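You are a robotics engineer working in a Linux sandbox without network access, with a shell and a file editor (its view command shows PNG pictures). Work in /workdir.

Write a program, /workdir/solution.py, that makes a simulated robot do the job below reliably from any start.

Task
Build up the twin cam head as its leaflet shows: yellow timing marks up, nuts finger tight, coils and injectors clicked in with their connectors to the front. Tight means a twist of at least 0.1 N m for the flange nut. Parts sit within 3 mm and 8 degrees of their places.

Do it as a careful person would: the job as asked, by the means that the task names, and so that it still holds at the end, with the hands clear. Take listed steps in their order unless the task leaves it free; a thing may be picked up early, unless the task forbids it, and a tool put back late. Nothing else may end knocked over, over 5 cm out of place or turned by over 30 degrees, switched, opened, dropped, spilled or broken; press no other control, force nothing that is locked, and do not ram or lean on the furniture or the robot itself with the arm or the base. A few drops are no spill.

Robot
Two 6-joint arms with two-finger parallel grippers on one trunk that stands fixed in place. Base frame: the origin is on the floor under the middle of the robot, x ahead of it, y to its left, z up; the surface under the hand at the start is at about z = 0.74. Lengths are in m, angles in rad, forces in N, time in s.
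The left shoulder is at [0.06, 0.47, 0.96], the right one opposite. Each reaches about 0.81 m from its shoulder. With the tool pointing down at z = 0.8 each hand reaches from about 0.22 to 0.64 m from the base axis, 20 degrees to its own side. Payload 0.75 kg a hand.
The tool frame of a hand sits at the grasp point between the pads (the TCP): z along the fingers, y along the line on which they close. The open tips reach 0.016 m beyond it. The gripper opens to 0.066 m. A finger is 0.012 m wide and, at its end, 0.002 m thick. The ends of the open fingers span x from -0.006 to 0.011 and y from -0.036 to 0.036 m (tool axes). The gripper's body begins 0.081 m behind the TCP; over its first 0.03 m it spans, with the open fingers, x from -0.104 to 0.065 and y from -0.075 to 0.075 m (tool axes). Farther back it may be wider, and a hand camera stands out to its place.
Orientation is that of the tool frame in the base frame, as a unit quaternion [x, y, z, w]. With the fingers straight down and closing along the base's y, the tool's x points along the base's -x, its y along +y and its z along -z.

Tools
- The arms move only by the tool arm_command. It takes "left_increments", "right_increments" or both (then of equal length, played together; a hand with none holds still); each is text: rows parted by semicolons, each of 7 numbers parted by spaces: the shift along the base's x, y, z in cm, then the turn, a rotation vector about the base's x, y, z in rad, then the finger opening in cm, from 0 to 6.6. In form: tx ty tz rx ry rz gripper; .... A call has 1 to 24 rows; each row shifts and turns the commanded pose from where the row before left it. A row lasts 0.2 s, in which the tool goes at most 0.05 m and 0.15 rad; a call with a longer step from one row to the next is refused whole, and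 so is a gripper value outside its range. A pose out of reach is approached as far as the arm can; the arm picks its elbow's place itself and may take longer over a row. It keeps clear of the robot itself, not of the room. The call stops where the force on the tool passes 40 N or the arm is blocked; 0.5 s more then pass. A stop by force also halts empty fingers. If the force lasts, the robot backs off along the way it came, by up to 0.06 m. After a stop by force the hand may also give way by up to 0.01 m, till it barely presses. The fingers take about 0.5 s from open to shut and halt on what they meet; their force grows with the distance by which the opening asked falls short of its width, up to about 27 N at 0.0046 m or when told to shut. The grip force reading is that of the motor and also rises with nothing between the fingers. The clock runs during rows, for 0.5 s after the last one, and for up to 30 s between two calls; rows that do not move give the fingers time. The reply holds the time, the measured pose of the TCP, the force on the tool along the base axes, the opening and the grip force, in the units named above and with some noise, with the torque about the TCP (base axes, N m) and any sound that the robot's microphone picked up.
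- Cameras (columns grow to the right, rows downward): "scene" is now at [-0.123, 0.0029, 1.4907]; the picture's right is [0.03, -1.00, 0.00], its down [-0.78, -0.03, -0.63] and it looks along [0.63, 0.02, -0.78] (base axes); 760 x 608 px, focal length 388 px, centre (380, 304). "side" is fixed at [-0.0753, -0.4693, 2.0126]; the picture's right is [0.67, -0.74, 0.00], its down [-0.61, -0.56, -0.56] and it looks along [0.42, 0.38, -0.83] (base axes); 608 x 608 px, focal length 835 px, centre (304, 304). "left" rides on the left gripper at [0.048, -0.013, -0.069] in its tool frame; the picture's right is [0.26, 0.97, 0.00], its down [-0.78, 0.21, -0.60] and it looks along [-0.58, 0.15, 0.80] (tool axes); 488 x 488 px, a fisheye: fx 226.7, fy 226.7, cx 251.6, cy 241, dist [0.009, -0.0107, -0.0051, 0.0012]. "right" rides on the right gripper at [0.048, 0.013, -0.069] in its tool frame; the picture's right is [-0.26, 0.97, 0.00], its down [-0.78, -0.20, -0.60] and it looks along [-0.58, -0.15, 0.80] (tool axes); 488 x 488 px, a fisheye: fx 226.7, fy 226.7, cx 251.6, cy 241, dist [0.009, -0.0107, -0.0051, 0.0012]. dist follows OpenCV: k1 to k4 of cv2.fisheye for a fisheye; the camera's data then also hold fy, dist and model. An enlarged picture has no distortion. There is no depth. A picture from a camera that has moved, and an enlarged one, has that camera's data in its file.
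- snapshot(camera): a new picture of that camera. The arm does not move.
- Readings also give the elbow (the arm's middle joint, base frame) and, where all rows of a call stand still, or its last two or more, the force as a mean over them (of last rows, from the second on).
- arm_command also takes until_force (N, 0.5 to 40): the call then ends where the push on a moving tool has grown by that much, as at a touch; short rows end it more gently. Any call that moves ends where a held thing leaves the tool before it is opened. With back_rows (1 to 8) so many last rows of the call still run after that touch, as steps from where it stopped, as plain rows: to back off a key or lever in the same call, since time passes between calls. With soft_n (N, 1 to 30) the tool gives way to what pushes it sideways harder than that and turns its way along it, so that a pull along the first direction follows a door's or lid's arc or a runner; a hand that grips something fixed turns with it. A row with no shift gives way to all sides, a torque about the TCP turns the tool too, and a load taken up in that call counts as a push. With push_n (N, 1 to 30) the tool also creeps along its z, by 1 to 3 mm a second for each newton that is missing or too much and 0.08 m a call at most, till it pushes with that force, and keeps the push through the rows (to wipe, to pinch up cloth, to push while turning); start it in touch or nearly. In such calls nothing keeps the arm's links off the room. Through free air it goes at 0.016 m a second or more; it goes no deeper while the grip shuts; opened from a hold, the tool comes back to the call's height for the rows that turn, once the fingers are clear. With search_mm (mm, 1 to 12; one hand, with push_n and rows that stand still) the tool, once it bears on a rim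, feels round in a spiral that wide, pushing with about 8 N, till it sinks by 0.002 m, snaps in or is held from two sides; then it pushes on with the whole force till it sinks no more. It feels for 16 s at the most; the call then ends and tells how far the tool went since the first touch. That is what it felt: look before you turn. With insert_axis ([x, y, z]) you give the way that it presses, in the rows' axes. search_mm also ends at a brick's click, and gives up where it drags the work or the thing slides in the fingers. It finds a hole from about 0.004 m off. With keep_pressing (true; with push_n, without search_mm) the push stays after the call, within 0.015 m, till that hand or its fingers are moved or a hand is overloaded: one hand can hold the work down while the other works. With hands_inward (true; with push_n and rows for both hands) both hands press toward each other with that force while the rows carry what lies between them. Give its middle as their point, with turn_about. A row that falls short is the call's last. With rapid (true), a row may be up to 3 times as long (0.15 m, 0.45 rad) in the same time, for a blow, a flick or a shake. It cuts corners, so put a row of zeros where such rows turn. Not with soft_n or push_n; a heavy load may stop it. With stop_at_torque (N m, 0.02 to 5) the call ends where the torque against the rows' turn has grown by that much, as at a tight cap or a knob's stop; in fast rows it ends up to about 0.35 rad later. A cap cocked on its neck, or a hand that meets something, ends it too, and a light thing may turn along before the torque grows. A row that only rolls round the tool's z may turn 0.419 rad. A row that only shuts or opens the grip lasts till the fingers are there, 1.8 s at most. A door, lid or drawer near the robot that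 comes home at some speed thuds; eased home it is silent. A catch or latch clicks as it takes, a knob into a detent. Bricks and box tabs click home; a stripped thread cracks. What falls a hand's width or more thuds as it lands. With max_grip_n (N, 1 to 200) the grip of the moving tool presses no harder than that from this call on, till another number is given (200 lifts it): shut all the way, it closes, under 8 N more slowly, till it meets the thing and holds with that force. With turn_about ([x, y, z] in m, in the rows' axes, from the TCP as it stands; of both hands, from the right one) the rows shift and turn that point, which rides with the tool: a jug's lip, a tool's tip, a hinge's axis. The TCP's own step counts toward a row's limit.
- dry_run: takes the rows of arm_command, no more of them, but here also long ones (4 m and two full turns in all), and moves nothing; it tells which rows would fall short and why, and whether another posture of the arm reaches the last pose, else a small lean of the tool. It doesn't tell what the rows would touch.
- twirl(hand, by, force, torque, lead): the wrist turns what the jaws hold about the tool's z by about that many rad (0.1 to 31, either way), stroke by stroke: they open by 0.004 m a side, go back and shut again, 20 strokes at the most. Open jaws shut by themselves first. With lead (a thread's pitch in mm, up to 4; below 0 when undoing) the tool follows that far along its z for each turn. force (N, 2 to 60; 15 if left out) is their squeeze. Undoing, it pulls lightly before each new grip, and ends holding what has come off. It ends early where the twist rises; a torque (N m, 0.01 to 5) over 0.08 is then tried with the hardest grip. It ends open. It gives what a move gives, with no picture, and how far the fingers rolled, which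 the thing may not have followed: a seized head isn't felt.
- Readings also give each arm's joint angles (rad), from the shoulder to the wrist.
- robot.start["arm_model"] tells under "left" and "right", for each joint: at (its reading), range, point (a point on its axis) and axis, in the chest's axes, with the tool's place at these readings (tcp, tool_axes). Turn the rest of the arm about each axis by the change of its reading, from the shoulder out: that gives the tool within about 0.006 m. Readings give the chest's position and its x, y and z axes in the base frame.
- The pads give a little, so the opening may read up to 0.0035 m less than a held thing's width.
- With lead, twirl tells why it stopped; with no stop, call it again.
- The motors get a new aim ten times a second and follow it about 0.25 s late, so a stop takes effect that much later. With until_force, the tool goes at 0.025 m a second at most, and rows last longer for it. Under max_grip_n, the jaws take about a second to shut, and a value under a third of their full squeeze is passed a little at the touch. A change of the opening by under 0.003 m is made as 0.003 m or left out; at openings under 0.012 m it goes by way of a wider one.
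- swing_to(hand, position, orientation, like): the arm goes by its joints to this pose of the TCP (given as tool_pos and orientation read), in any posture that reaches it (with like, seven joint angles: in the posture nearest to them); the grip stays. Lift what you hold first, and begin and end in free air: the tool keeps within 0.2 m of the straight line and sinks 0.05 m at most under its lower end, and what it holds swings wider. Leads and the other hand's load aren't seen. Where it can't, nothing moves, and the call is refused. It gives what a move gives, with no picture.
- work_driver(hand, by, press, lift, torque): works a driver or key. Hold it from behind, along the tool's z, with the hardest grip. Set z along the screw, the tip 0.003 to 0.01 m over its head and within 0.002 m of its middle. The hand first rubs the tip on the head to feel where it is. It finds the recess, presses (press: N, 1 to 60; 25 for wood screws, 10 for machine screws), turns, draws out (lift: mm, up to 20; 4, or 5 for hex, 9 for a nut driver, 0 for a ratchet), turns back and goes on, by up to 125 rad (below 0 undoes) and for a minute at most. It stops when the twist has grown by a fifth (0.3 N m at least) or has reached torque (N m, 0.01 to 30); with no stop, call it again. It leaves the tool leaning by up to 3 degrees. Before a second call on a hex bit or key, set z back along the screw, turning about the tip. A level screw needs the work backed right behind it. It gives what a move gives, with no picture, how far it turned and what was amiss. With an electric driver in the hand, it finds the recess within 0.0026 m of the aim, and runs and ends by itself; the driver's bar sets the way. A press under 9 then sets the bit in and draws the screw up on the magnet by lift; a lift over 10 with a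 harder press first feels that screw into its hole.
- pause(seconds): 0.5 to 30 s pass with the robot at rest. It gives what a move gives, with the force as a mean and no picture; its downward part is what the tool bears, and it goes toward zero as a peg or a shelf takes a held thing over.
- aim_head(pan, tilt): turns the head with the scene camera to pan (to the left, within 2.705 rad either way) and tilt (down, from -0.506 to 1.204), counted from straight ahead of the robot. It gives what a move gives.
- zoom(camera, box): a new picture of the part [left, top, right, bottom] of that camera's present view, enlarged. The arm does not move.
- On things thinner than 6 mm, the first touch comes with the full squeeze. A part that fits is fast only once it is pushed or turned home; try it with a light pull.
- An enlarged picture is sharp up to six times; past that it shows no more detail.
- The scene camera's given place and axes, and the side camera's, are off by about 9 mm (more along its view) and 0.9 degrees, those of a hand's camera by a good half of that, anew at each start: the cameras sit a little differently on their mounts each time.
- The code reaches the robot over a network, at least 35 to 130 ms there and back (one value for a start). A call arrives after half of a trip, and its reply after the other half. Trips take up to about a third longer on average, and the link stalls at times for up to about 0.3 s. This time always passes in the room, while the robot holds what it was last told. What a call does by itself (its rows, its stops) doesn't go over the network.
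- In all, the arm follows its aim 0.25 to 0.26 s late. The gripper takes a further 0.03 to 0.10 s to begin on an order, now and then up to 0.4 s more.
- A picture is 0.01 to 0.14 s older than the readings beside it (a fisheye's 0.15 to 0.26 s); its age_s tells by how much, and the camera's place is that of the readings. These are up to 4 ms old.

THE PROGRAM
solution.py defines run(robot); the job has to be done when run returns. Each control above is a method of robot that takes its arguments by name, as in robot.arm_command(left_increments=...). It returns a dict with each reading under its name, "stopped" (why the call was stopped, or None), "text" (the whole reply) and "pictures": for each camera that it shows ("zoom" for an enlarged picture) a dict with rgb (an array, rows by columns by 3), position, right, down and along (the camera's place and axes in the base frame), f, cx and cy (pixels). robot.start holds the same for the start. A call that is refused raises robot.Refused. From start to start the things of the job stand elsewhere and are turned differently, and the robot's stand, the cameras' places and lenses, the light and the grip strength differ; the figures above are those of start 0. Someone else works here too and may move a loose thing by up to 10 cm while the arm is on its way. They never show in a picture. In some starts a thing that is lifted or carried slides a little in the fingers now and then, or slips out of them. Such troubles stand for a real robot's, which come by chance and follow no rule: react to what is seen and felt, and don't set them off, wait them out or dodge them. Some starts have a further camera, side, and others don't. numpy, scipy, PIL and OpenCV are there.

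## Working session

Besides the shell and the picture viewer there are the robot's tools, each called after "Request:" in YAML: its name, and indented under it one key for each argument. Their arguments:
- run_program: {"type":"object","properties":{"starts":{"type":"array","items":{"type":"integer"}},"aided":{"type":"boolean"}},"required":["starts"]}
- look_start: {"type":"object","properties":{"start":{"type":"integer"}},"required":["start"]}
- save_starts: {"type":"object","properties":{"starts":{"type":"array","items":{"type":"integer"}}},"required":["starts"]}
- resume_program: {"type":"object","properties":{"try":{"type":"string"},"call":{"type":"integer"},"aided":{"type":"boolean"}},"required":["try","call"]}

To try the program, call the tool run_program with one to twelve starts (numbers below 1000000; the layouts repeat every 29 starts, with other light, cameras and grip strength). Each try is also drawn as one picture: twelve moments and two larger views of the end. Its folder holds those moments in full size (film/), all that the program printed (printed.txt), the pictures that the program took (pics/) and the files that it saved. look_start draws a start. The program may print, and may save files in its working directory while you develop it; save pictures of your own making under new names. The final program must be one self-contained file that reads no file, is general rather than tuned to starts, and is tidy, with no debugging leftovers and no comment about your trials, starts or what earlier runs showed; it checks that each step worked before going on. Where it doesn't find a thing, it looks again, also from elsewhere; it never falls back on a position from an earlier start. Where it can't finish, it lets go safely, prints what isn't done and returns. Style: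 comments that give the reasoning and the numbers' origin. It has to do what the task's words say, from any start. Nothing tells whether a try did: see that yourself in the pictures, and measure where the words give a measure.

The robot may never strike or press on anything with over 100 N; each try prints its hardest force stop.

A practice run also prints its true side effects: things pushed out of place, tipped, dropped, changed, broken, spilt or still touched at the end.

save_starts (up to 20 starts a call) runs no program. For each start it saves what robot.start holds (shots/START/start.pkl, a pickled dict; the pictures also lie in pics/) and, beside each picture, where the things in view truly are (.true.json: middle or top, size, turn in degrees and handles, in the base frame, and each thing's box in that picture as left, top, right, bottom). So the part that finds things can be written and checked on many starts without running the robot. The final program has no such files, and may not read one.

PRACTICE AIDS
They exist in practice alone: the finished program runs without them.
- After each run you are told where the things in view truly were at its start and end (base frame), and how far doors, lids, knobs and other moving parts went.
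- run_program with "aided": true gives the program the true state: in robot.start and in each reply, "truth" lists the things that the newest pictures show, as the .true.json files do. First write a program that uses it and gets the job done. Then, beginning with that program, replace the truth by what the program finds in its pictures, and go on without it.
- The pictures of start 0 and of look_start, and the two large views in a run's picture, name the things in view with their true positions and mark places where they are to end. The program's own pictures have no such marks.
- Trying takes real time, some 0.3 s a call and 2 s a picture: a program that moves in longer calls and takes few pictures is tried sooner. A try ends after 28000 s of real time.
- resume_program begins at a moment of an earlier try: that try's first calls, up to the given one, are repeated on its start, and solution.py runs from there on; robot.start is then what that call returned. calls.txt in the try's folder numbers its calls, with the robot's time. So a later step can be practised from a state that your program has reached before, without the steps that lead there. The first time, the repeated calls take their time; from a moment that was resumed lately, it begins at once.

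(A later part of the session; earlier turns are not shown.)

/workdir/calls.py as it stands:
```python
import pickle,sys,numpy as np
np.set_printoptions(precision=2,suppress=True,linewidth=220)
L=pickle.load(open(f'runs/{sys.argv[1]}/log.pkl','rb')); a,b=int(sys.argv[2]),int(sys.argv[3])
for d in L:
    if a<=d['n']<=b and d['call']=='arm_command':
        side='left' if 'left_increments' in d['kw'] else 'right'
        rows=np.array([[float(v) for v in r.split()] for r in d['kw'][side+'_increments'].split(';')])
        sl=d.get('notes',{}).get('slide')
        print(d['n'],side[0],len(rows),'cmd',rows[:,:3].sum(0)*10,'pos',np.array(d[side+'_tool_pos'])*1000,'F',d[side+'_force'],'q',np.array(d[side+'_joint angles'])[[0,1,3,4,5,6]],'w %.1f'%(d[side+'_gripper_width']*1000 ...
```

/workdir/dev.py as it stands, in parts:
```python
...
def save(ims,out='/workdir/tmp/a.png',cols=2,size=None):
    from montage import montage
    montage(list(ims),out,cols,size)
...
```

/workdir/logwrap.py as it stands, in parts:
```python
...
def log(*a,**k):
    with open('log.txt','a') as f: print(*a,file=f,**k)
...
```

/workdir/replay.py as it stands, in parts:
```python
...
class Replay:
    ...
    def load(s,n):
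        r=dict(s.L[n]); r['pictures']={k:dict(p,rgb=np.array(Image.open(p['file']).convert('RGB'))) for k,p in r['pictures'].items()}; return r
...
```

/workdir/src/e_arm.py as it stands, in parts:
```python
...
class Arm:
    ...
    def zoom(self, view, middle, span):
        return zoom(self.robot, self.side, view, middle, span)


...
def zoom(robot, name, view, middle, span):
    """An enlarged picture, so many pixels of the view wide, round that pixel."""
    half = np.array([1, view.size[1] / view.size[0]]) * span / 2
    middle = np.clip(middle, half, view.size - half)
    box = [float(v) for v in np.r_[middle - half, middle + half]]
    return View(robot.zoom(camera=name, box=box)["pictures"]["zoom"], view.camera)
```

```bash
cd /workdir && ls runs | tail -3 && grep -v "candidate" runs/042_start0/log.txt | cut -c1-150 | sed -n 1,110p
```

```text
041_start3
041_start4
042_start0
===== fit_nut (70, -95) attempt 0 t 852.7 call 479
  [v001]  spot nut 0.75 [-0.06  0.1   0.01 -0.01  0.    6.74]
 strokes (np.float64(0.4113072871480985), 56) 45.0
 grasp nut left merit -1.05 tool [ 0.81  0.   -0.59] [4.28 0.   7.74]
 grasp nut right merit 0.82 tool [ 0.  0. -1.] [0.  0.  3.5]
  [v002]  look nut marks 0.88 part 0.52 0.66 [-0.68  0.36 -0.05  0.03  0.01 -1.24] hand [-0.33  0.    0.53 -0.14  0.03 -0.01]
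  at [ 0.15 -0.56  0.18 -0.38 -0.16 -0.11]
  grip 12.3 [-0.47 -0.56  0.26 -0.18  0.09 -0.06] 27.1
  lifted [-1.07 -2.03 23.77 -0.59  0.2  -0.29] [-0.9 -0.5 -5.2] t 873.6 call 490
  [v003]  look nut marks 0.62 part 0.58 0.68 [ 0.1  -0.52 -0.44 -0.76  1.96 -1.21] hand [-0.04 -0.12 -0.02 -0.04 -0.04  0.01]
   lower [-1.03  0.95  3.81  0.42 -0.35 -0.22] -1.3
   lower [-1.01  1.12  0.5   0.83 -0.57 -0.21] 1.8
   lower [-0.67  1.6  -0.74  1.12 -0.72 -0.21] 5.7
   lower [-0.55  1.81 -0.75  0.58 -0.4  -0.23] 4.1
  [v004]  spot nut 0.83 [-0.59  0.19  0.    0.01  0.03  1.14]
 grasp nut left merit 0.64 tool [ 0.81  0.   -0.59] [4.28 0.   7.74]
 grasp nut left merit 0.64 tool [ 0.81  0.   -0.59] [4.28 0.   7.74]
  [v005]  look nut marks 0.75 part 0.60 0.64 [-0.07  0.32  0.12  0.01  0.04  1.42] hand [ 0.1   0.02 -0.29 -0.08 -0.04 -0.01]
  at [-0.45 -0.55  0.81  0.24 -0.4  -0.03]
  grip 12.3 [-0.34 -0.94  1.11  0.34 -0.28 -0.14] 27.2
  lifted [ 1.5  -1.69 27.59  0.23 -0.62 -0.06] [ 4.2 -4.8 -6.7] t 906.6 call 510
  [v006]  look nut marks 0.75 part 0.61 0.65 [ 0.35  0.21  0.17  0.24  0.29 -0.4 ] hand [-0.16 -0.05  0.13  0.03 -0.1  -0.08]
  go miss [ 1.79  1.18  2.    0.19 -0.27  0.27]
   poised [-0.08 -0.36  2.44]
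   down [ 0.97 -1.26  1.74] 1.6
   down [ 1.6  -1.68  1.99] 2.5
  ENTER False [ 1.6  -1.68  1.99 -1.09 -1.72  0.55] call 526
   STOPPED stopped in row 3 (left hand): the force on the tool passed its limit at 40 N (the readings are from after the stop); the commanded pose is 
TROUBLE the left arm was stopped on its way
  [v007]  look nut marks 0.82 part 0.57 0.62 [-0.46  0.08 -0.72 -0.69  3.48  1.36] hand [-0.11  0.03  0.07 -0.03  0.03  0.01]
   lower [0.6  0.21 6.3  0.42 0.19 0.3 ] 2.0
   lower [-0.01  0.53  5.28  0.55  0.34  0.27] 2.6
   lower [ 0.44 -0.55  5.89  0.24  0.24  0.65] 2.0
   lower [-0.23 -0.38  4.82  0.65  0.63  0.52] 2.7
   lower [-0.39 -1.65  5.13  0.34  0.25  0.72] 1.9
===== fit_nut (70, -95) attempt 1 t 949.6 call 539
  [v008]  spot nut 0.81 [-0.07  0.21  0.01 -0.02  0.03  0.38]
 strokes (np.float64(0.4163363280584278), 56) 45.0
 grasp nut left merit 0.68 tool [ 0.81  0.   -0.59] [4.28 0.   7.74]
 grasp nut left merit 0.68 tool [ 0.81  0.   -0.59] [4.28 0.   7.74]
  [v009]  look nut marks 0.78 part 0.58 0.63 [-0.15 -0.01  0.15 -0.02  0.02  1.44] hand [ 0.21 -0.1  -0.62 -0.   -0.12 -0.01]
  at [ 0.24 -0.08  0.56  0.39 -0.03 -0.1 ]
  grip 12.3 [ 1.16 -0.41  0.56  0.2  -0.1   0.18] 27.2
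  lifted [ 1.61 -1.47 26.35  0.01 -0.13  0.09] [ 4.6 -5.4 -5.9] t 972.0 call 550
  [v010]  look nut marks 0.7 part 0.62 0.61 [ 0.4   0.39 -0.47  0.16  2.21  0.77] hand [-0.17 -0.05  0.14  0.02 -0.1  -0.07]
  go miss [ 0.11 -0.34  0.9  -0.06 -0.14  0.05]
   poised [-0.44  0.29  1.66]
   down [ 0.52 -0.01 -1.6 ] 1.6
  ENTER True [ 0.52 -0.01 -1.6  -1.13 -1.81  0.1 ] call 559
  [v011]  look nut marks 0.75 part 0.69 0.69 [-0.44 -0.29  0.26  0.01  1.51 -1.38] hand [-0.01 -0.16 -0.02  0.06 -0.01 -0.12]
  ON? [ 0.25 -0.14  7.69 -0.21 -0.52 -1.23]
  stroke 22 w 12.3 h 7.4 t 990.1 back [-1.81 -1.22 -0.15]
  stroke 45 w 12.1 h 7.2 t 998.0 back [-1.64 -0.3  -0.81]
  stroke 45 w 12.3 h 7.0 t 1005.5 back [-0.59 -0.47  1.38]
  stroke 45 w 12.3 h 6.7 t 1012.0 back [-0.32  0.71  0.47]
  stroke 45 w 12.1 h 6.5 t 1018.5 back [ 0.11 -0.86 -0.06]
  stroke 45 w 12.3 h 6.3 t 1025.0 back [-0.88 -0.2   0.68]
  stroke 45 w 12.3 h 6.1 t 1031.4 back [-1.55  0.3  -0.98]
  [v012]  look nut marks 0.71 part 0.65 0.68 [-0.16  0.01  0.43  0.   -0.04  0.66] hand [-0.15 -0.14  0.08  0.02 -0.06 -0.09]
   height 6.05 (array([ 0., -0., 13.]), 0, -89.0)
  stroke 45 w 12.1 h 5.8 t 1040.1 back [ 0.09 -0.84  0.25]
  stroke 45 w 12.3 h 5.6 t 1046.5 back [-0.31  0.58 -0.69]
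  stroke 45 w 12.3 h 5.4 t 1052.9 back [-0.4   0.43  0.98]
  stroke 45 w 12.1 h 5.2 t 1059.8 back [1.   0.45 0.26]
  stroke 45 w 12.3 h 5.0 t 1066.4 back [0.56 0.43 0.82]
  stroke 45 w 12.3 h 4.8 t 1072.8 back [ 1.73 -0.88  2.55]
  [v013]  look nut marks 0.6 part 0.42 0.38 [-0.36  0.04 -2.34 -0.    0.01  1.56] hand [ 0.01 -0.06 -0.07  0.01  0.02 -0.04]
   height 1.95 (array([ 0., -0., 12.]), 0, -90.0)
  stroke 45 w 12.1 h 1.7 t 1081.5 back [-1.39 -1.68 -2.72]
  stroke 45 w 12.3 h 1.5 t 1089.2 back [-0.95  1.63 -0.72]
  stroke 45 w 13.4 h 1.5 t 1096.9 back [-0.48  0.93 -0.2 ]
  [v014]  look nut marks 0.69 part 0.60 0.56 [-0.23  0.11  3.16 -0.01 -0.03 16.79] hand [-0.06 -0.02  0.15 -0.05  0.   -0.03]
   height 4.19 (array([ 0., -0., 11.]), 0, 105.0)
  stroke 45 w 13.9 h 4.2 t 1104.1 back [ 0.02  0.15 -0.2 ]
  [v015]  look nut marks 0.67 part 0.50 0.56 [-0.14 -0.05  0.41 -0.03  0.01 26.25] hand [ 0.06  0.09 -0.19  0.05  0.12  0.06]
   height 4.11 (array([ 0., -0., 11.]), 0, 59.0)
  stroke 45 w 12.1 h 3.9 t 1112.0 back [0.14 0.65 0.16]
  stroke 45 w 12.3 h 3.7 t 1118.5 back [ 0.92  0.1  -1.19]
  stroke 45 w 12.3 h 3.5 t 1125.1 back [ 0.55 -0.14  0.05]
  stroke 45 w 12.1 h 3.3 t 1131.6 back [ 1.22 -0.96 -0.75]
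  stroke 45 w 12.3 h 3.1 t 1138.1 back [ 0.08 -0.38 -1.06]
  stroke 45 w 12.3 h 2.9 t 1144.6 back [ 0.53 -0.99  1.25]
  stroke 45 w 12.1 h 2.6 t 1151.1 back [-1.04 -0.76 -0.14]
  [v016]  look nut marks 0.63 part 0.58 0.58 [-0.18  0.    0.5  -0.   -0.01  1.71] hand [-0.05  0.    0.27 -0.05 -0.02  0.05]
   height 2.65 (array([ 0., -0., 10.]), 0, 31.0)
  stroke 45 w 12.3 h 2.4 t 1158.5 back [-1.53  0.38 -1.1 ]
  stroke 45 w 12.3 h 2.2 t 1166.3 back [1.2  0.9  1.03]
  stroke 45 w 12.1 h 2.0 t 1176.9 back [ 0.14 -0.14 -0.41]
  stroke 45 w 12.3 h 1.8 t 1183.4 back [ 0.08 -0.67  0.03]
  stroke 45 w 12.3 h 1.6 t 1189.9 back [0.28 0.69 0.41]
  stroke 45 w 12.1 h 1.4 t 1196.4 back [-0.16 -0.99 -0.59]
  stroke 45 w 12.3 h 1.2 t 1203.3 back [-0.38 -1.32  1.37]
  [v017]  look nut marks 0.69 part 0.52 0.55 [-0.13 -0.05  0.62  0.01 -0.03  1.57] hand [-0.15 -0.08  0.02 -0.03  0.02 -0.1 ]
   height 1.31 (array([ 0., -0.,  8.]), 0, -28.0)
  stroke 45 w 12.3 h 1.1 t 1214.4 back [-0.6   0.54 -0.46]
  stroke 45 w 12.1 h 0.9 t 1220.8 back [-0.18  0.7  -1.27]
  stroke 45 w 12.3 h 0.7 t 1227.8 back [ 0.93  1.37 -0.13]
  stroke 46 w 12.3 h 0.5 t 1234.7 back [ 1.43 -0.31  0.5 ]
  stroke 45 w 12.1 h 0.3 t 1241.6 back [-0.75 -1.74 -0.79]
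  stroke 45 w 12.3 h 0.1 t 1252.2 back [-0.77 -0.37  1.42]
  [v018]  look nut marks 0.73 part 0.59 0.61 [-0.28 -0.01  0.46  0.04 -0.03  3.61] hand [ 0.06  0.02  0.04  0.04 -0.08  0.14]
   height 0.02 (array([ 0., -0.,  7.]), 0, -27.0)
  stroke 45 w 13.6 h 0.0 t 1259.7 back [-0.05  0.65  0.01]
  [v019]  look nut marks 0.64 part 0.55 0.57 [-0.16 -0.11  0.46  0.01 -0.08 16.48] hand [-0.14 -0.07  0.02 -0.11  0.11 -0.2 ]
   height 0.00 (array([ 0., -0.,  7.]), 0, -73.0)
  stroke 45 w 13.6 h 0.0 t 1267.0 back [ 0.19 -1.11 -0.83]
  [v020]  look nut marks 0.72 part 0.64 0.62 [-0.3  -0.01  0.5   0.02 -0.06 17.87] hand [-0.1  -0.02  0.   -0.01  0.06 -0.04]
   height 0.00 (array([ 0., -0.,  7.]), 0, -73.0)
  TIGHT
== checkpoint s12 call 685
```

```bash
cd /workdir && python3 calls.py 042_start0 511 528 | cut -c1-190; grep -v "candidate" runs/042_start0/log.txt | cut -c1-130 | sed -n '111,400p' | grep -v "look nut" | awk '/stroke [0-9]/{printf "%s/%s/%s ",$2,$4,$6; next}{print}' | cut -c1-260
```

```text
511 l 21 cmd [324.6   31.56 122.12] pos [658.1  29.4 911.2] F [-14.0, 10.9, -0.1] q [ 0.64  1.01  0.69  0.    0.51 -0.02] w 12.3   
514 l 5 cmd [-1.46  0.06 14.36] pos [660.1  31.7 908. ] F [17.9, -11.9, -1.8] q [ 0.64  1.01  0.71 -0.03  0.49  0.02] w 12.3   
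515 l 4 cmd [-3.98 -4.21 -5.68] pos [658.5  30.7 902. ] F [16.1, -12.4, -2.7] q [ 0.64  1.01  0.73 -0.05  0.47  0.04] w 12.3 want [-1.79 -1.18 -6.12] got [-1.72 -0.83 -6.05]  
516 l 3 cmd [ 0.78  1.31 -2.92] pos [658.5  30.7 901.7] F [9.6, -6.9, -1.3] q [ 0.64  1.01  0.73 -0.05  0.47  0.04] w 12.3 want [-0.07 -0.35 -2.5 ] got [ 0.11 -0.04 -0.25]  
517 l 3 cmd [ 0.47  0.79 -0.94] pos [658.1  30.5 901.4] F [15.5, -10.9, -2.4] q [ 0.64  1.01  0.73 -0.05  0.46  0.04] w 12.3 want [-0.18 -0.31 -2.5 ] got [-0.21 -0.33 -0.32]  
518 l 3 cmd [-0.41 -0.46 -1.2 ] pos [658.2  30.4 901.2] F [13.5, -9.9, -1.4] q [ 0.64  1.01  0.74 -0.05  0.46  0.04] w 12.3 want [ 0.03  0.03 -2.5 ] got [ 0.05 -0.04 -0.21]  
519 l 3 cmd [ 0.11  0.02 -2.51] pos [657.5  31.  896.9] F [15.0, -10.4, -1.5] q [ 0.64  1.01  0.75 -0.05  0.45  0.04] w 12.3 want [-0.01  0.07 -2.5 ] got [-0.79  0.73 -4.29]  
520 l 3 cmd [ 1.66 -0.91 -0.06] pos [658.1  30.4 900.1] F [-6.9, 5.9, -1.6] q [ 0.64  1.01  0.74 -0.05  0.46  0.04] w 12.3 want [ 0.77 -0.66  3.93] got [ 0.57 -0.64  3.23]  
521 l 3 cmd [-1.61  0.68  1.41] pos [658.1  30.4 900.1] F [7.8, -5.5, -2.5] q [ 0.64  1.01  0.74 -0.05  0.46  0.04] w 12.3 want [ 0.2  -0.02 -2.3 ] got [0. 0. 0.]  
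522 l 3 cmd [ 0.3   0.54 -1.31] pos [657.6  30.2 899.7] F [13.5, -10.1, -0.6] q [ 0.64  1.01  0.74 -0.04  0.45  0.04] w 12.3 want [ 0.2  -0.02 -2.3 ] got [-0.35 -0.44 -0.4 ]  
523 l 3 cmd [-0.78 -0.99 -3.94] pos [657.9  29.9 898.4] F [11.8, -9.3, -0.4] q [ 0.64  1.01  0.75 -0.04  0.44  0.04] w 12.3 want [ 0.55  0.42 -1.9 ] got [ 0.29 -0.24 -1.24]  
524 l 3 cmd [ 0.37 -0.87  0.14] pos [658.1  30.1 898.4] F [3.8, -2.8, -1.1] q [ 0.64  1.01  0.75 -0.04  0.44  0.04] w 12.3 want [ 0.26  0.66 -0.66] got [ 0.18  0.3  -0.02]  
525 l 3 cmd [ -0.55   0.84 -12.48] pos [658.8  29.3 897.5] F [6.4, -3.9, 1.6] q [ 0.64  1.    0.76 -0.05  0.41  0.04] w 12.3 want [ 0.05  0.22 -5.44] got [ 1.05 -0.9  -0.7 ]  
526 l 3 cmd [-0.03  0.09 -4.75] pos [659.3  28.9 897.7] F [4.0, -2.3, 2.5] q [ 0.64  1.    0.76 -0.05  0.4   0.04] w 12.3 want [-0.58  0.75 -4.74] got [ 0.64 -0.43  0.25]  
527 l 6 cmd [ 4.97  3.71 42.37] pos [658.9  30.1 896. ] F [3.2, -1.6, 0.8] q [ 0.64  1.    0.77 -0.06  0.41  0.04] w 12.3  stopped in row 3 (left hand): the force on the tool passed its limi
528 l 6 cmd [ 0.12 -0.28 36.04] pos [658.4  31.  912.9] F [2.9, -2.0, -4.7] q [ 0.64  0.98  0.75 -0.05  0.45  0.04] w 12.3   
===== fit_nut (-70, -95) attempt 0 t 1275.0 call 685
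  [v021]  spot nut 0.77 [-0.03  0.12  0.01  0.01  0.01 -0.65]
 strokes (np.float64(0.9454999999999999), 34) 105.0
 grasp nut left merit -1.03 tool [ 0.56  0.   -0.83] [4.53 0.   6.74]
 grasp nut right merit 0.82 tool [ 0.  0. -1.] [0.  0.  3.5]
  at [ 0.94 -0.05 -0.17 -0.11  0.18  0.3 ]
  grip 12.1 [ 1.12  0.1  -0.29 -0.03  0.15  0.3 ] 27.0
  lifted [ 0.51 -0.44 23.19 -0.4   0.72  0.39] [-1.1 -1.2 -3.8] t 1296.3 call 696
   lower [ 0.09  1.    3.41  0.61 -0.2   0.44] 2.8
   lower [ 0.29  1.63  0.08 -0.11  0.21  0.55] 3.0
   lower [1.12 2.86 0.09 0.05 0.12 0.54] 5.1
  [v024]  spot nut 0.81 [0.13 0.51 0.01 0.01 0.03 1.3 ]
 grasp nut left merit 0.80 tool [ 0.56  0.   -0.83] [4.53 0.   6.74]
 grasp nut left merit 0.80 tool [ 0.56  0.   -0.83] [4.53 0.   6.74]
  at [-0.1  -0.13 -0.85  0.4   0.24 -0.11]
  grip 12.1 [ 0.9  -2.07 -0.93 -0.29 -0.12 -0.18] 27.1
  lifted [ 1.62 -2.29 23.43 -0.22 -0.23 -0.1 ] [ 7.7 -9.4 -5.3] t 1330.5 call 717
  go miss [-0.64 -0.79 -0.88  0.34 -0.28 -0.14]
   poised [-0.28 -0.51  2.46]
   down [ 0.82 -0.47 -1.45] 6.3
  ENTER True [ 0.82 -0.47 -1.45 -0.11 -0.4   0.07] call 731
  ON? [ 0.06  0.38  7.74  0.42 -0.12  1.09]
51/12.1/7.3 105/12.3/6.9 105/12.1/6.4 105/13.2/6.4    height 6.24 (array([-0., -0., 13.]), 0, 4.0)
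105/14.1/6.2    height 5.83 (array([-0., -0., 13.]), 0, -103.0)
105/13.6/5.8    height 5.44 (array([-0., -0., 12.]), 0, 155.0)
105/12.3/5.0 105/12.3/4.6 105/12.1/4.2    height 4.21 (array([-0., -0., 11.]), 0, 175.0)
105/12.3/3.8 105/12.1/3.4 105/12.1/3.0    height 3.00 (array([-0., -0., 10.]), 0, 174.0)
106/12.3/2.6 105/12.3/2.2 105/13.2/2.2    height 1.90 (array([-0., -0.,  9.]), 0, -174.0)
105/14.1/1.9    height 1.48 (array([-0., -0.,  8.]), 0, 81.0)
105/12.1/1.1 45/12.3/0.9 45/12.3/0.6 45/12.1/0.4 45/12.1/0.2 45/12.3/0.0    height 0.18 (array([-0., -0.,  7.]), 0, 84.0)
45/12.8/0.2    height 0.00 (array([-0., -0.,  7.]), 0, 33.0)
45/13.0/0.0    height 0.10 (array([-0., -0.,  7.]), 0, 32.0)
  TIGHT
== checkpoint s13 call 831
===== fit_nut (70, 95) attempt 0 t 1602.0 call 831
  [v038]  spot nut 0.84 [ 0.08  0.08  0.    0.01  0.01 -0.82]
 strokes (np.float64(0.9414999999999999), 42) 105.0
 grasp nut left merit -1.03 tool [ 0.67  0.   -0.74] [4.47 0.   7.18]
 grasp nut right merit 0.82 tool [ 0.  0. -1.] [0.  0.  3.5]
  at [-0.19 -0.51  0.69 -0.42  0.04  0.02]
  grip 12.1 [-0.19 -0.51  0.69 -0.42  0.04  0.02] 27.2
  lifted [-0.17 -1.95 23.79 -0.86  0.25  0.2 ] [-0.5 -0.7 -4.3] t 1622.0 call 842
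   lower [-0.13  0.59  3.78  0.58 -0.16 -0.02] -0.2
   lower [-0.72  0.31  0.81  0.49 -0.03 -0.02] 1.8
   lower [-0.51  0.43 -1.2   0.5  -0.07 -0.01] 4.4
   lower [-0.34  0.7  -1.23  0.57 -0.11 -0.01] 4.8
  [v041]  spot nut 0.84 [-0.66  0.18 -0.    0.    0.03  1.19]
 grasp nut left merit 0.80 tool [ 0.67  0.   -0.74] [4.47 0.   7.18]
 grasp nut left merit 0.80 tool [ 0.67  0.   -0.74] [4.47 0.   7.18]
  at [-0.39  0.25 -0.97  0.64  0.41 -0.34]
  grip 12.3 [-0.06  0.17 -0.94  0.69  0.24 -0.4 ] 26.8
  lifted [ 1.49 -1.14 23.87  0.62  0.17 -0.22] [ 4.4 -5.5 -6.3] t 1656.3 call 863
  go miss [ 0.7  -1.78  0.92 -0.02 -0.35 -0.19]
   poised [ 0.07 -0.11  1.68]
   down [ 0.92 -0.15 -2.02] 5.7
  ENTER True [ 0.92 -0.15 -2.02 -0.46 -1.98 -0.53] call 872
  ON? [ 0.61  0.15  7.54  0.57  1.08 -1.2 ]
52/12.3/7.3 105/12.1/6.9 105/12.3/6.4 105/12.3/6.0    height 6.10 (array([ 0.,  0., 13.]), 0, -44.0)
105/12.1/5.7 105/12.3/5.3 105/12.3/4.8 105/12.1/4.4    height 4.15 (array([ 0.,  0., 11.]), 0, -164.0)
105/12.3/3.7 105/12.3/3.3 105/12.1/2.9    height 3.06 (array([ 0.,  0., 10.]), 0, -160.0)
105/13.6/3.1    height 2.68 (array([ 0.,  0., 10.]), 0, 101.0)
106/12.1/2.3 105/12.3/1.8 105/12.3/1.4    height 1.60 (array([0., 0., 9.]), 0, 137.0)
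105/12.1/1.2 45/12.3/1.0 45/12.3/0.8 45/12.3/0.6 45/12.3/0.3    height 0.54 (array([0., 0., 7.]), 0, 170.0)
45/13.9/0.5    height 0.33 (array([0., 0., 7.]), 0, 123.0)
45/13.9/0.3    height 0.07 (array([0., 0., 7.]), 0, 76.0)
  TIGHT
== checkpoint s14 call 984
===== fit_nut (-70, 95) attempt 0 t 1934.4 call 984
  [v053]  spot nut 0.77 [-0.1   0.15  0.   -0.01 -0.    2.61]
 strokes (1.1124999999999998, 0) 165.0
 grasp nut left merit -1.04 tool [ 0.26  0.   -0.97] [2.85 0.   5.12]
 grasp nut right merit 0.82 tool [ 0.  0. -1.] [0.  0.  3.5]
  at [ 1.    0.58  0.49 -0.18  0.33 -0.5 ]
  grip 12.1 [ 0.99  0.48  0.61 -0.14  0.48 -0.23] 26.6
  lifted [ 1.34 -0.05 24.25 -0.27  0.8  -0.3 ] [-1.  -0.2 -4.4] t 1955.9 call 997
   lower [ 1.45  0.72  4.63  0.59 -0.41 -0.07] -0.9
   lower [ 1.29  0.49  2.41  0.55 -0.38 -0.07] 3.0
   lower [ 1.03 -0.01 -0.41  0.32 -0.25 -0.06] 1.7
   lower [ 1.24  0.28 -3.03  0.68 -0.5  -0.05] 0.9
   lower [ 1.61  0.85 -2.97  1.03 -0.67 -0.12] 8.3
  [v056]  spot nut 0.80 [-2.42 -0.67 -0.01  0.01  0.03  0.82]
 grasp nut left merit 0.89 tool [ 0.26  0.   -0.97] [2.85 0.   5.12]
 grasp nut left merit 0.89 tool [ 0.26  0.   -0.97] [2.85 0.   5.12]
  at [-0.78 -1.13  1.12  0.56  0.25 -0.33]
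  grip 12.3 [-1.01 -1.43  1.12  0.47  0.31 -0.3 ] 26.4
  lifted [-1.38 -0.32 25.1   0.74  0.41 -0.39] [-0.7  0.6 -5. ] t 1996.1 call 1023
  go miss [-2.08 -0.84  1.1   0.15  0.25  0.07]
   poised [-0.03  0.19  1.78]
   down [ 0.32  0.53 -1.87] 7.5
  ENTER True [ 0.32  0.53 -1.87 -0.5  -1.13 -0.5 ] call 1035
  ON? [0.26 0.46 7.61 0.58 0.67 0.22]
81/12.3/7.2 166/12.3/6.5 166/12.3/5.9    height 6.36 (array([-0.,  0., 13.]), 0, -142.0)
165/12.3/5.7 166/13.2/5.7    height 5.65 (array([-0.,  0., 12.]), 0, -143.0)
165/12.3/5.0 166/12.3/4.4    height 5.29 (array([-0.,  0., 10.]), 0, -142.0)
165/12.3/4.7 166/12.3/4.0    height 3.09 (array([-0.,  0.,  9.]), 0, -157.0)
166/12.3/2.5 ===== fit_nut (-70, 95) attempt 1 t 2174.5 call 1098
   STOPPED stopped in row 5 (left hand): the held thing left the tool; the commanded pose is now the measured one [-10.3   6.   -1
TROUBLE the left arm was stopped on its way
===== fit_nut (-70, 95) attempt 2 t 2176.3 call 1099
  [v064]  spot nut 0.61 [-2.46 -0.57 -0.02  0.01 -0.01 10.9 ]
 strokes (1.1124999999999998, 0) 165.0
 grasp nut left merit 0.92 tool [ 0.26  0.   -0.97] [2.85 0.   5.12]
 grasp nut left merit 0.92 tool [ 0.26  0.   -0.97] [2.85 0.   5.12]
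  at [-0.22  0.03  0.85  0.09 -0.29 -0.11]
  grip 12.1 [ 0.51  0.36  0.69 -0.01 -0.42  0.1 ] 26.6
   LOST nut [520.34 222.07 897.02  -0.19  -0.2  -51.99] stopped in row 7 (left hand): the held thing left the tool; the commanded 
TROUBLE the nut slipped out of the fingers
===== fit_nut (-70, 95) attempt 3 t 2196.5 call 1110
  [v066]  spot nut 0.18 [ -2.95  -1.02  -0.04   0.     0.   -14.17]
TROUBLE the nut is nowhere to be seen
```

```bash
cd /workdir/runs/042_start0 && python3 - <<'E'
from PIL import Image
ims=[Image.open(f) for f in ('v006_nut.jpg','v013_nut.jpg','v020_nut.jpg','v002_nut.jpg')]
print([i.size for i in ims])
W=Image.new('RGB',(1200,1200))
for k,i in enumerate(ims):
    W.paste(i.crop((732+66,65,732+666,665)),(600*(k%2),600*(k//2)))
W.save('/workdir/tmp/a.jpg',quality=90)
E
ls pics | head -12
```

```text
[(1464, 730), (1464, 730), (1464, 730), (1464, 730)]
1005_left.json
1005_left.png
1006_zoom.json
1006_zoom.png
1007_left.json
1007_left.png
1031_left.json
1031_left.png
1032_zoom.json
1032_zoom.png
1033_left.json
1033_left.png
```

View /workdir/tmp/a.jpg

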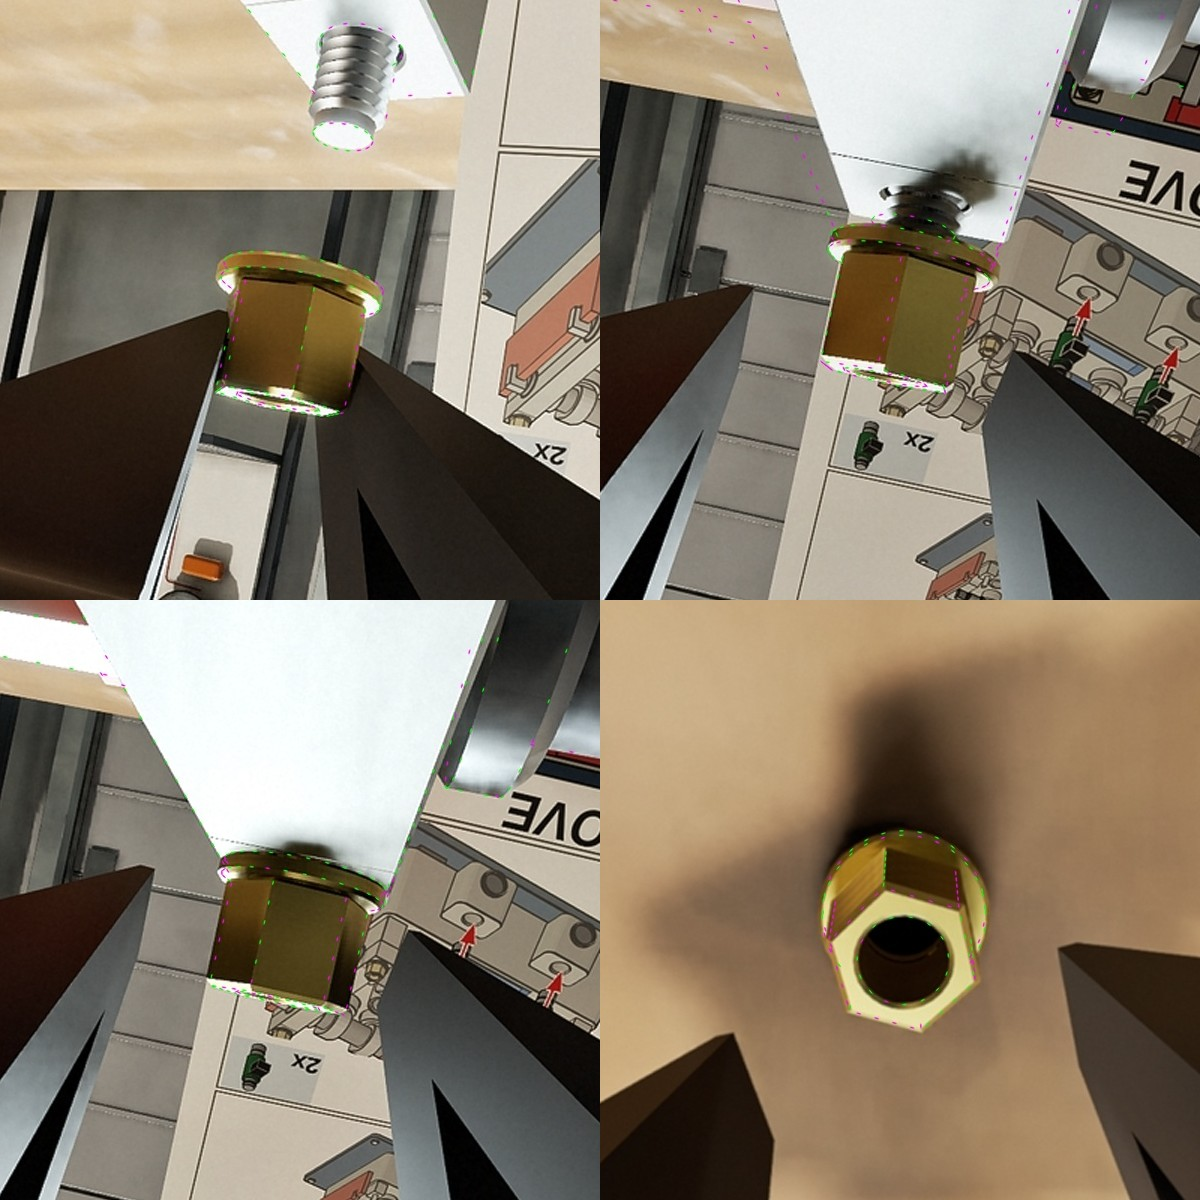

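```bash
cd /workdir && python3 - <<'E'
import pickle,numpy as np
np.set_printoptions(precision=1,suppress=True,linewidth=200)
L=pickle.load(open('runs/042_start0/log.pkl','rb'))
print([k for k in L[40].keys()][:40])
prev=None;big=[]
for d in L:
    if 'left_tool_pos' in d: p=np.array(d['left_tool_pos'])*1000
    else: p=None
    if d['call'] in('snapshot','zoom') and d['kw'].get('camera')=='left':
        cam=[np.array(v['position'])*1000 for v in d['pictures'].values()][0]
        age=[v.get('age_s') for v in d['pictures'].values()][0]
        if 586<d['n']<605: print(d['n'],d['call'],d.get('t'),p,cam,age)
    elif 586<d['n']<605: print(d['n'],d['call'],d.get('t'),p)
E
```

```text
['stopped', 'text', 't', 'left_tool_pos', 'left_orientation', 'left_force', 'left_mean force', 'left_ft_torque', 'left_gripper_width', 'left_grip_force', 'left_joint angles', 'left_elbow', 'right_tool_pos', 'right_orientation', 'right_force', 'right_mean force', 'right_ft_torque', 'right_gripper_width', 'right_grip_force', 'right_joint angles', 'right_elbow', "left joints allow a turn about the tool's z of", 'chest position', 'chest axes', 'head pan, tilt', 'truth', 'call', 'kw', 'n', 'pictures', 'notes']
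587 arm_command 1052.9 [657.3  32.6 889.7]
588 arm_command 1056.8 [657.4  30.7 894.4]
589 arm_command 1059.8 [657.8  31.7 890.9]
590 arm_command 1063.3 [658.6  30.8 893.5]
591 arm_command 1066.4 [658.3  30.7 889.5]
592 arm_command 1069.8 [658.2  30.7 893.9]
593 arm_command 1072.8 [658.4  30.9 890.4]
594 arm_command 1076.3 [659.1  29.5 895.3]
595 snapshot None None [574.9  35.6 893.7] 0.218
596 zoom None None [574.9  36.  893.7] 0.199
597 snapshot None None [574.9  36.  893.7] 0.195
598 arm_command 1078.4 [659.6  29.  892.1]
599 arm_command 1081.5 [658.9  29.5 888.6]
600 arm_command 1084.9 [657.5  28.3 888.9]
601 arm_command 1086.1 [658.5  28.2 891.5]
602 arm_command 1089.2 [657.6  31.2 888.3]
603 arm_command 1092.7 [658.1  31.3 890.7]
604 arm_command 1093.9 [659.8  30.1 891.2]
```

```bash
cd /workdir && python3 - <<'E'
import json,glob
for f in glob.glob('shots/0/pics/*scene.true.json'):
    for t in json.load(open(f)):
        if 'nut' in t['name'] or 'tappet' in t['name']: print({k:v for k,v in t.items() if k!='box'})
E
cat pm.py | head -40; cd runs/042_start0; python3 - <<'E'
from PIL import Image
import glob
fs=sorted(glob.glob('pics/*zoom.png'),key=lambda f:int(f[5:].split('_')[0]))
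print([f[5:-9] for f in fs])
E
```

```text
from dev import *
class P(dict):
    def __call__(s,name,v): return s.setdefault(name,float(v))
p=P()
if os.path.exists('/workdir/tmp/params.json'): p.update(json.load(open('/workdir/tmp/params.json')))
A=np.array
def head():
    s=Shape(4); deck=p('deck',84.5)
    s.slab((-p('hx',85),p('hx',85)),(-p('hy',107),p('hy',107)),(8,deck),9)
    px,py,pz=p('platex',95),p('platey',143),p('platez',8)
    s.slab((-px,px),(-py,py),(0,pz),9)
    for a,b in itertools.product((-1,1),(-1,1)):
        for y in (p('by1',26),p('by2',62)):
            s.circle(A((a*p('bx',45),b*y,deck)),p('bore_r',15))
        st=A((a*p('stx',70),b*p('sty',95),0))
        s.rod(st+Z*p('wall',109),st+Z*p('stud_top',137),p('stud_r',3.7),rims=(False,False))
        s.circle(st+Z*p('stud_tip',138),p('stud_tip_r',3))
        s.circle(A((a*p('boltx',83),b*p('bolty',133),p('boltz',11))),p('bolt_r',5.2))
    for b in (-1,1):
        c=A((0,b*p('tube_y',44),0))
        s.rod(c+Z*deck,c+Z*p('tube_z',105),p('tube_r',15),rims=(False,True)); s.circle(c+Z*p('tube_z',105),p('tube_in',11))
        ys=sorted((b*p('wy1',86),b*p('wy2',104)))
        for xs in ((-p('wx',80),-p('sad2',57.5)),(-p('sad1',32.5),p('sad1',32.5)),(p('sad2',57.5),p('wx',80))):
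            s.box(xs,ys,(deck,p('wall',109)),edges=False); s.outline(rectangle(xs,ys,p('wall',109)))
        s.box((-80,80),ys,(deck,98),edges=False)
        for y in ys: s.line((-p('wx',80),y,deck),(-p('wx',80),y,p('wall',109)))
        w=p('boss_w',21); yb=b*p('boss_y',44)
        s.slab((p('boss_x0',-114),-80),(yb-w,yb+w),(24,p('boss_z',65)),7)
        s.circle(A((p('inj_x',-100.5),yb,p('boss_z',65))),p('inj_r',8.3))
        s.circle(A((p('port_x',-117),yb,p('port_z',37))),p('port_r',9),X)
    s.outline(rectangle((p('l1a',-81),p('l1b',-65)),(-p('l1y',38),p('l1y',38)),deck))
    s.outline(rectangle((p('l2a',66),p('l2b',80)),(-p('l2y',38),p('l2y',38)),deck))
    ys=(p('ry0',-117),p('ry1',-111)); zs=(p('rz0',58),p('rz1',112)); rx=p('rx',65)
    s.box((-rx,rx),ys,(zs[0],97),edges=False)
    for xs in ((-rx,-p('slot2',51.5)),(-p('slot1',38.5),p('slot1',38.5)),(p('slot2',51.5),rx)):
        s.box(xs,ys,(97,zs[1]),edges=False); s.outline(rectangle(xs,ys,zs[1]))
    s.outline([(-rx,ys[0],zs[1]),(-rx,ys[0],zs[0]),(rx,ys[0],zs[0]),(rx,ys[0],zs[1])],closed=False)
    s.outline([(-rx,ys[1],zs[1]),(-rx,ys[1],zs[0]),(-rx,ys[0],zs[0])],closed=False)
    return s.done()
def tappet():
['532', '535', '544', '554', '557', '565', '584', '594', '597', '607', '616', '635', '651', '664', '669', '687', '709', '730', '735', '741', '746', '749', '758', '766', '770', '781', '794', '805', '810', '816', '826', '838', '852', '858', '881', '886', '891', '896', '899', '908', '917', '921', '930', '939', '951', '971', '985', '991', '1006', '1032', '1040', '1048', '1053', '1056', '1067', '1077', '1080', '1093', '1105', '1121', '1134', '1148', '1163', '1170', '1173', '1181', '1182', '1183', '1184', '1185']Traceback (most recent call last):
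  File "<stdin>", line 4, in <module>
TypeError: string indices must be integers, not 'str'
```

```bash
cd /workdir && python3 - <<'E'
import json,glob
for f in glob.glob('shots/0/pics/*scene.true.json'):
    d=json.load(open(f))
    for t in [v for v in d.values() if isinstance(v,list)][0]:
        if 'nut' in t['name']: print({k:v for k,v in t.items() if k!='box'}); break
E
cd runs/042_start0; python3 - <<'E'
from PIL import Image
W=Image.new('RGB',(1464,976))
for k,n in enumerate((554,584,669,730,838,1006)):
    W.paste(Image.open(f'pics/{n}_zoom.png').resize((488,488)),(488*(k%3),488*(k//3)))
W.save('/workdir/tmp/a.jpg',quality=90)
E
```

```text
{'name': 'flange nut', 'centre': [0.435, -0.249, 0.746], 'size': [0.017, 0.017, 0.013], 'yaw': -79.0, 'tilt': 0, 'foot_top_z': [0.74, 0.753]}
```

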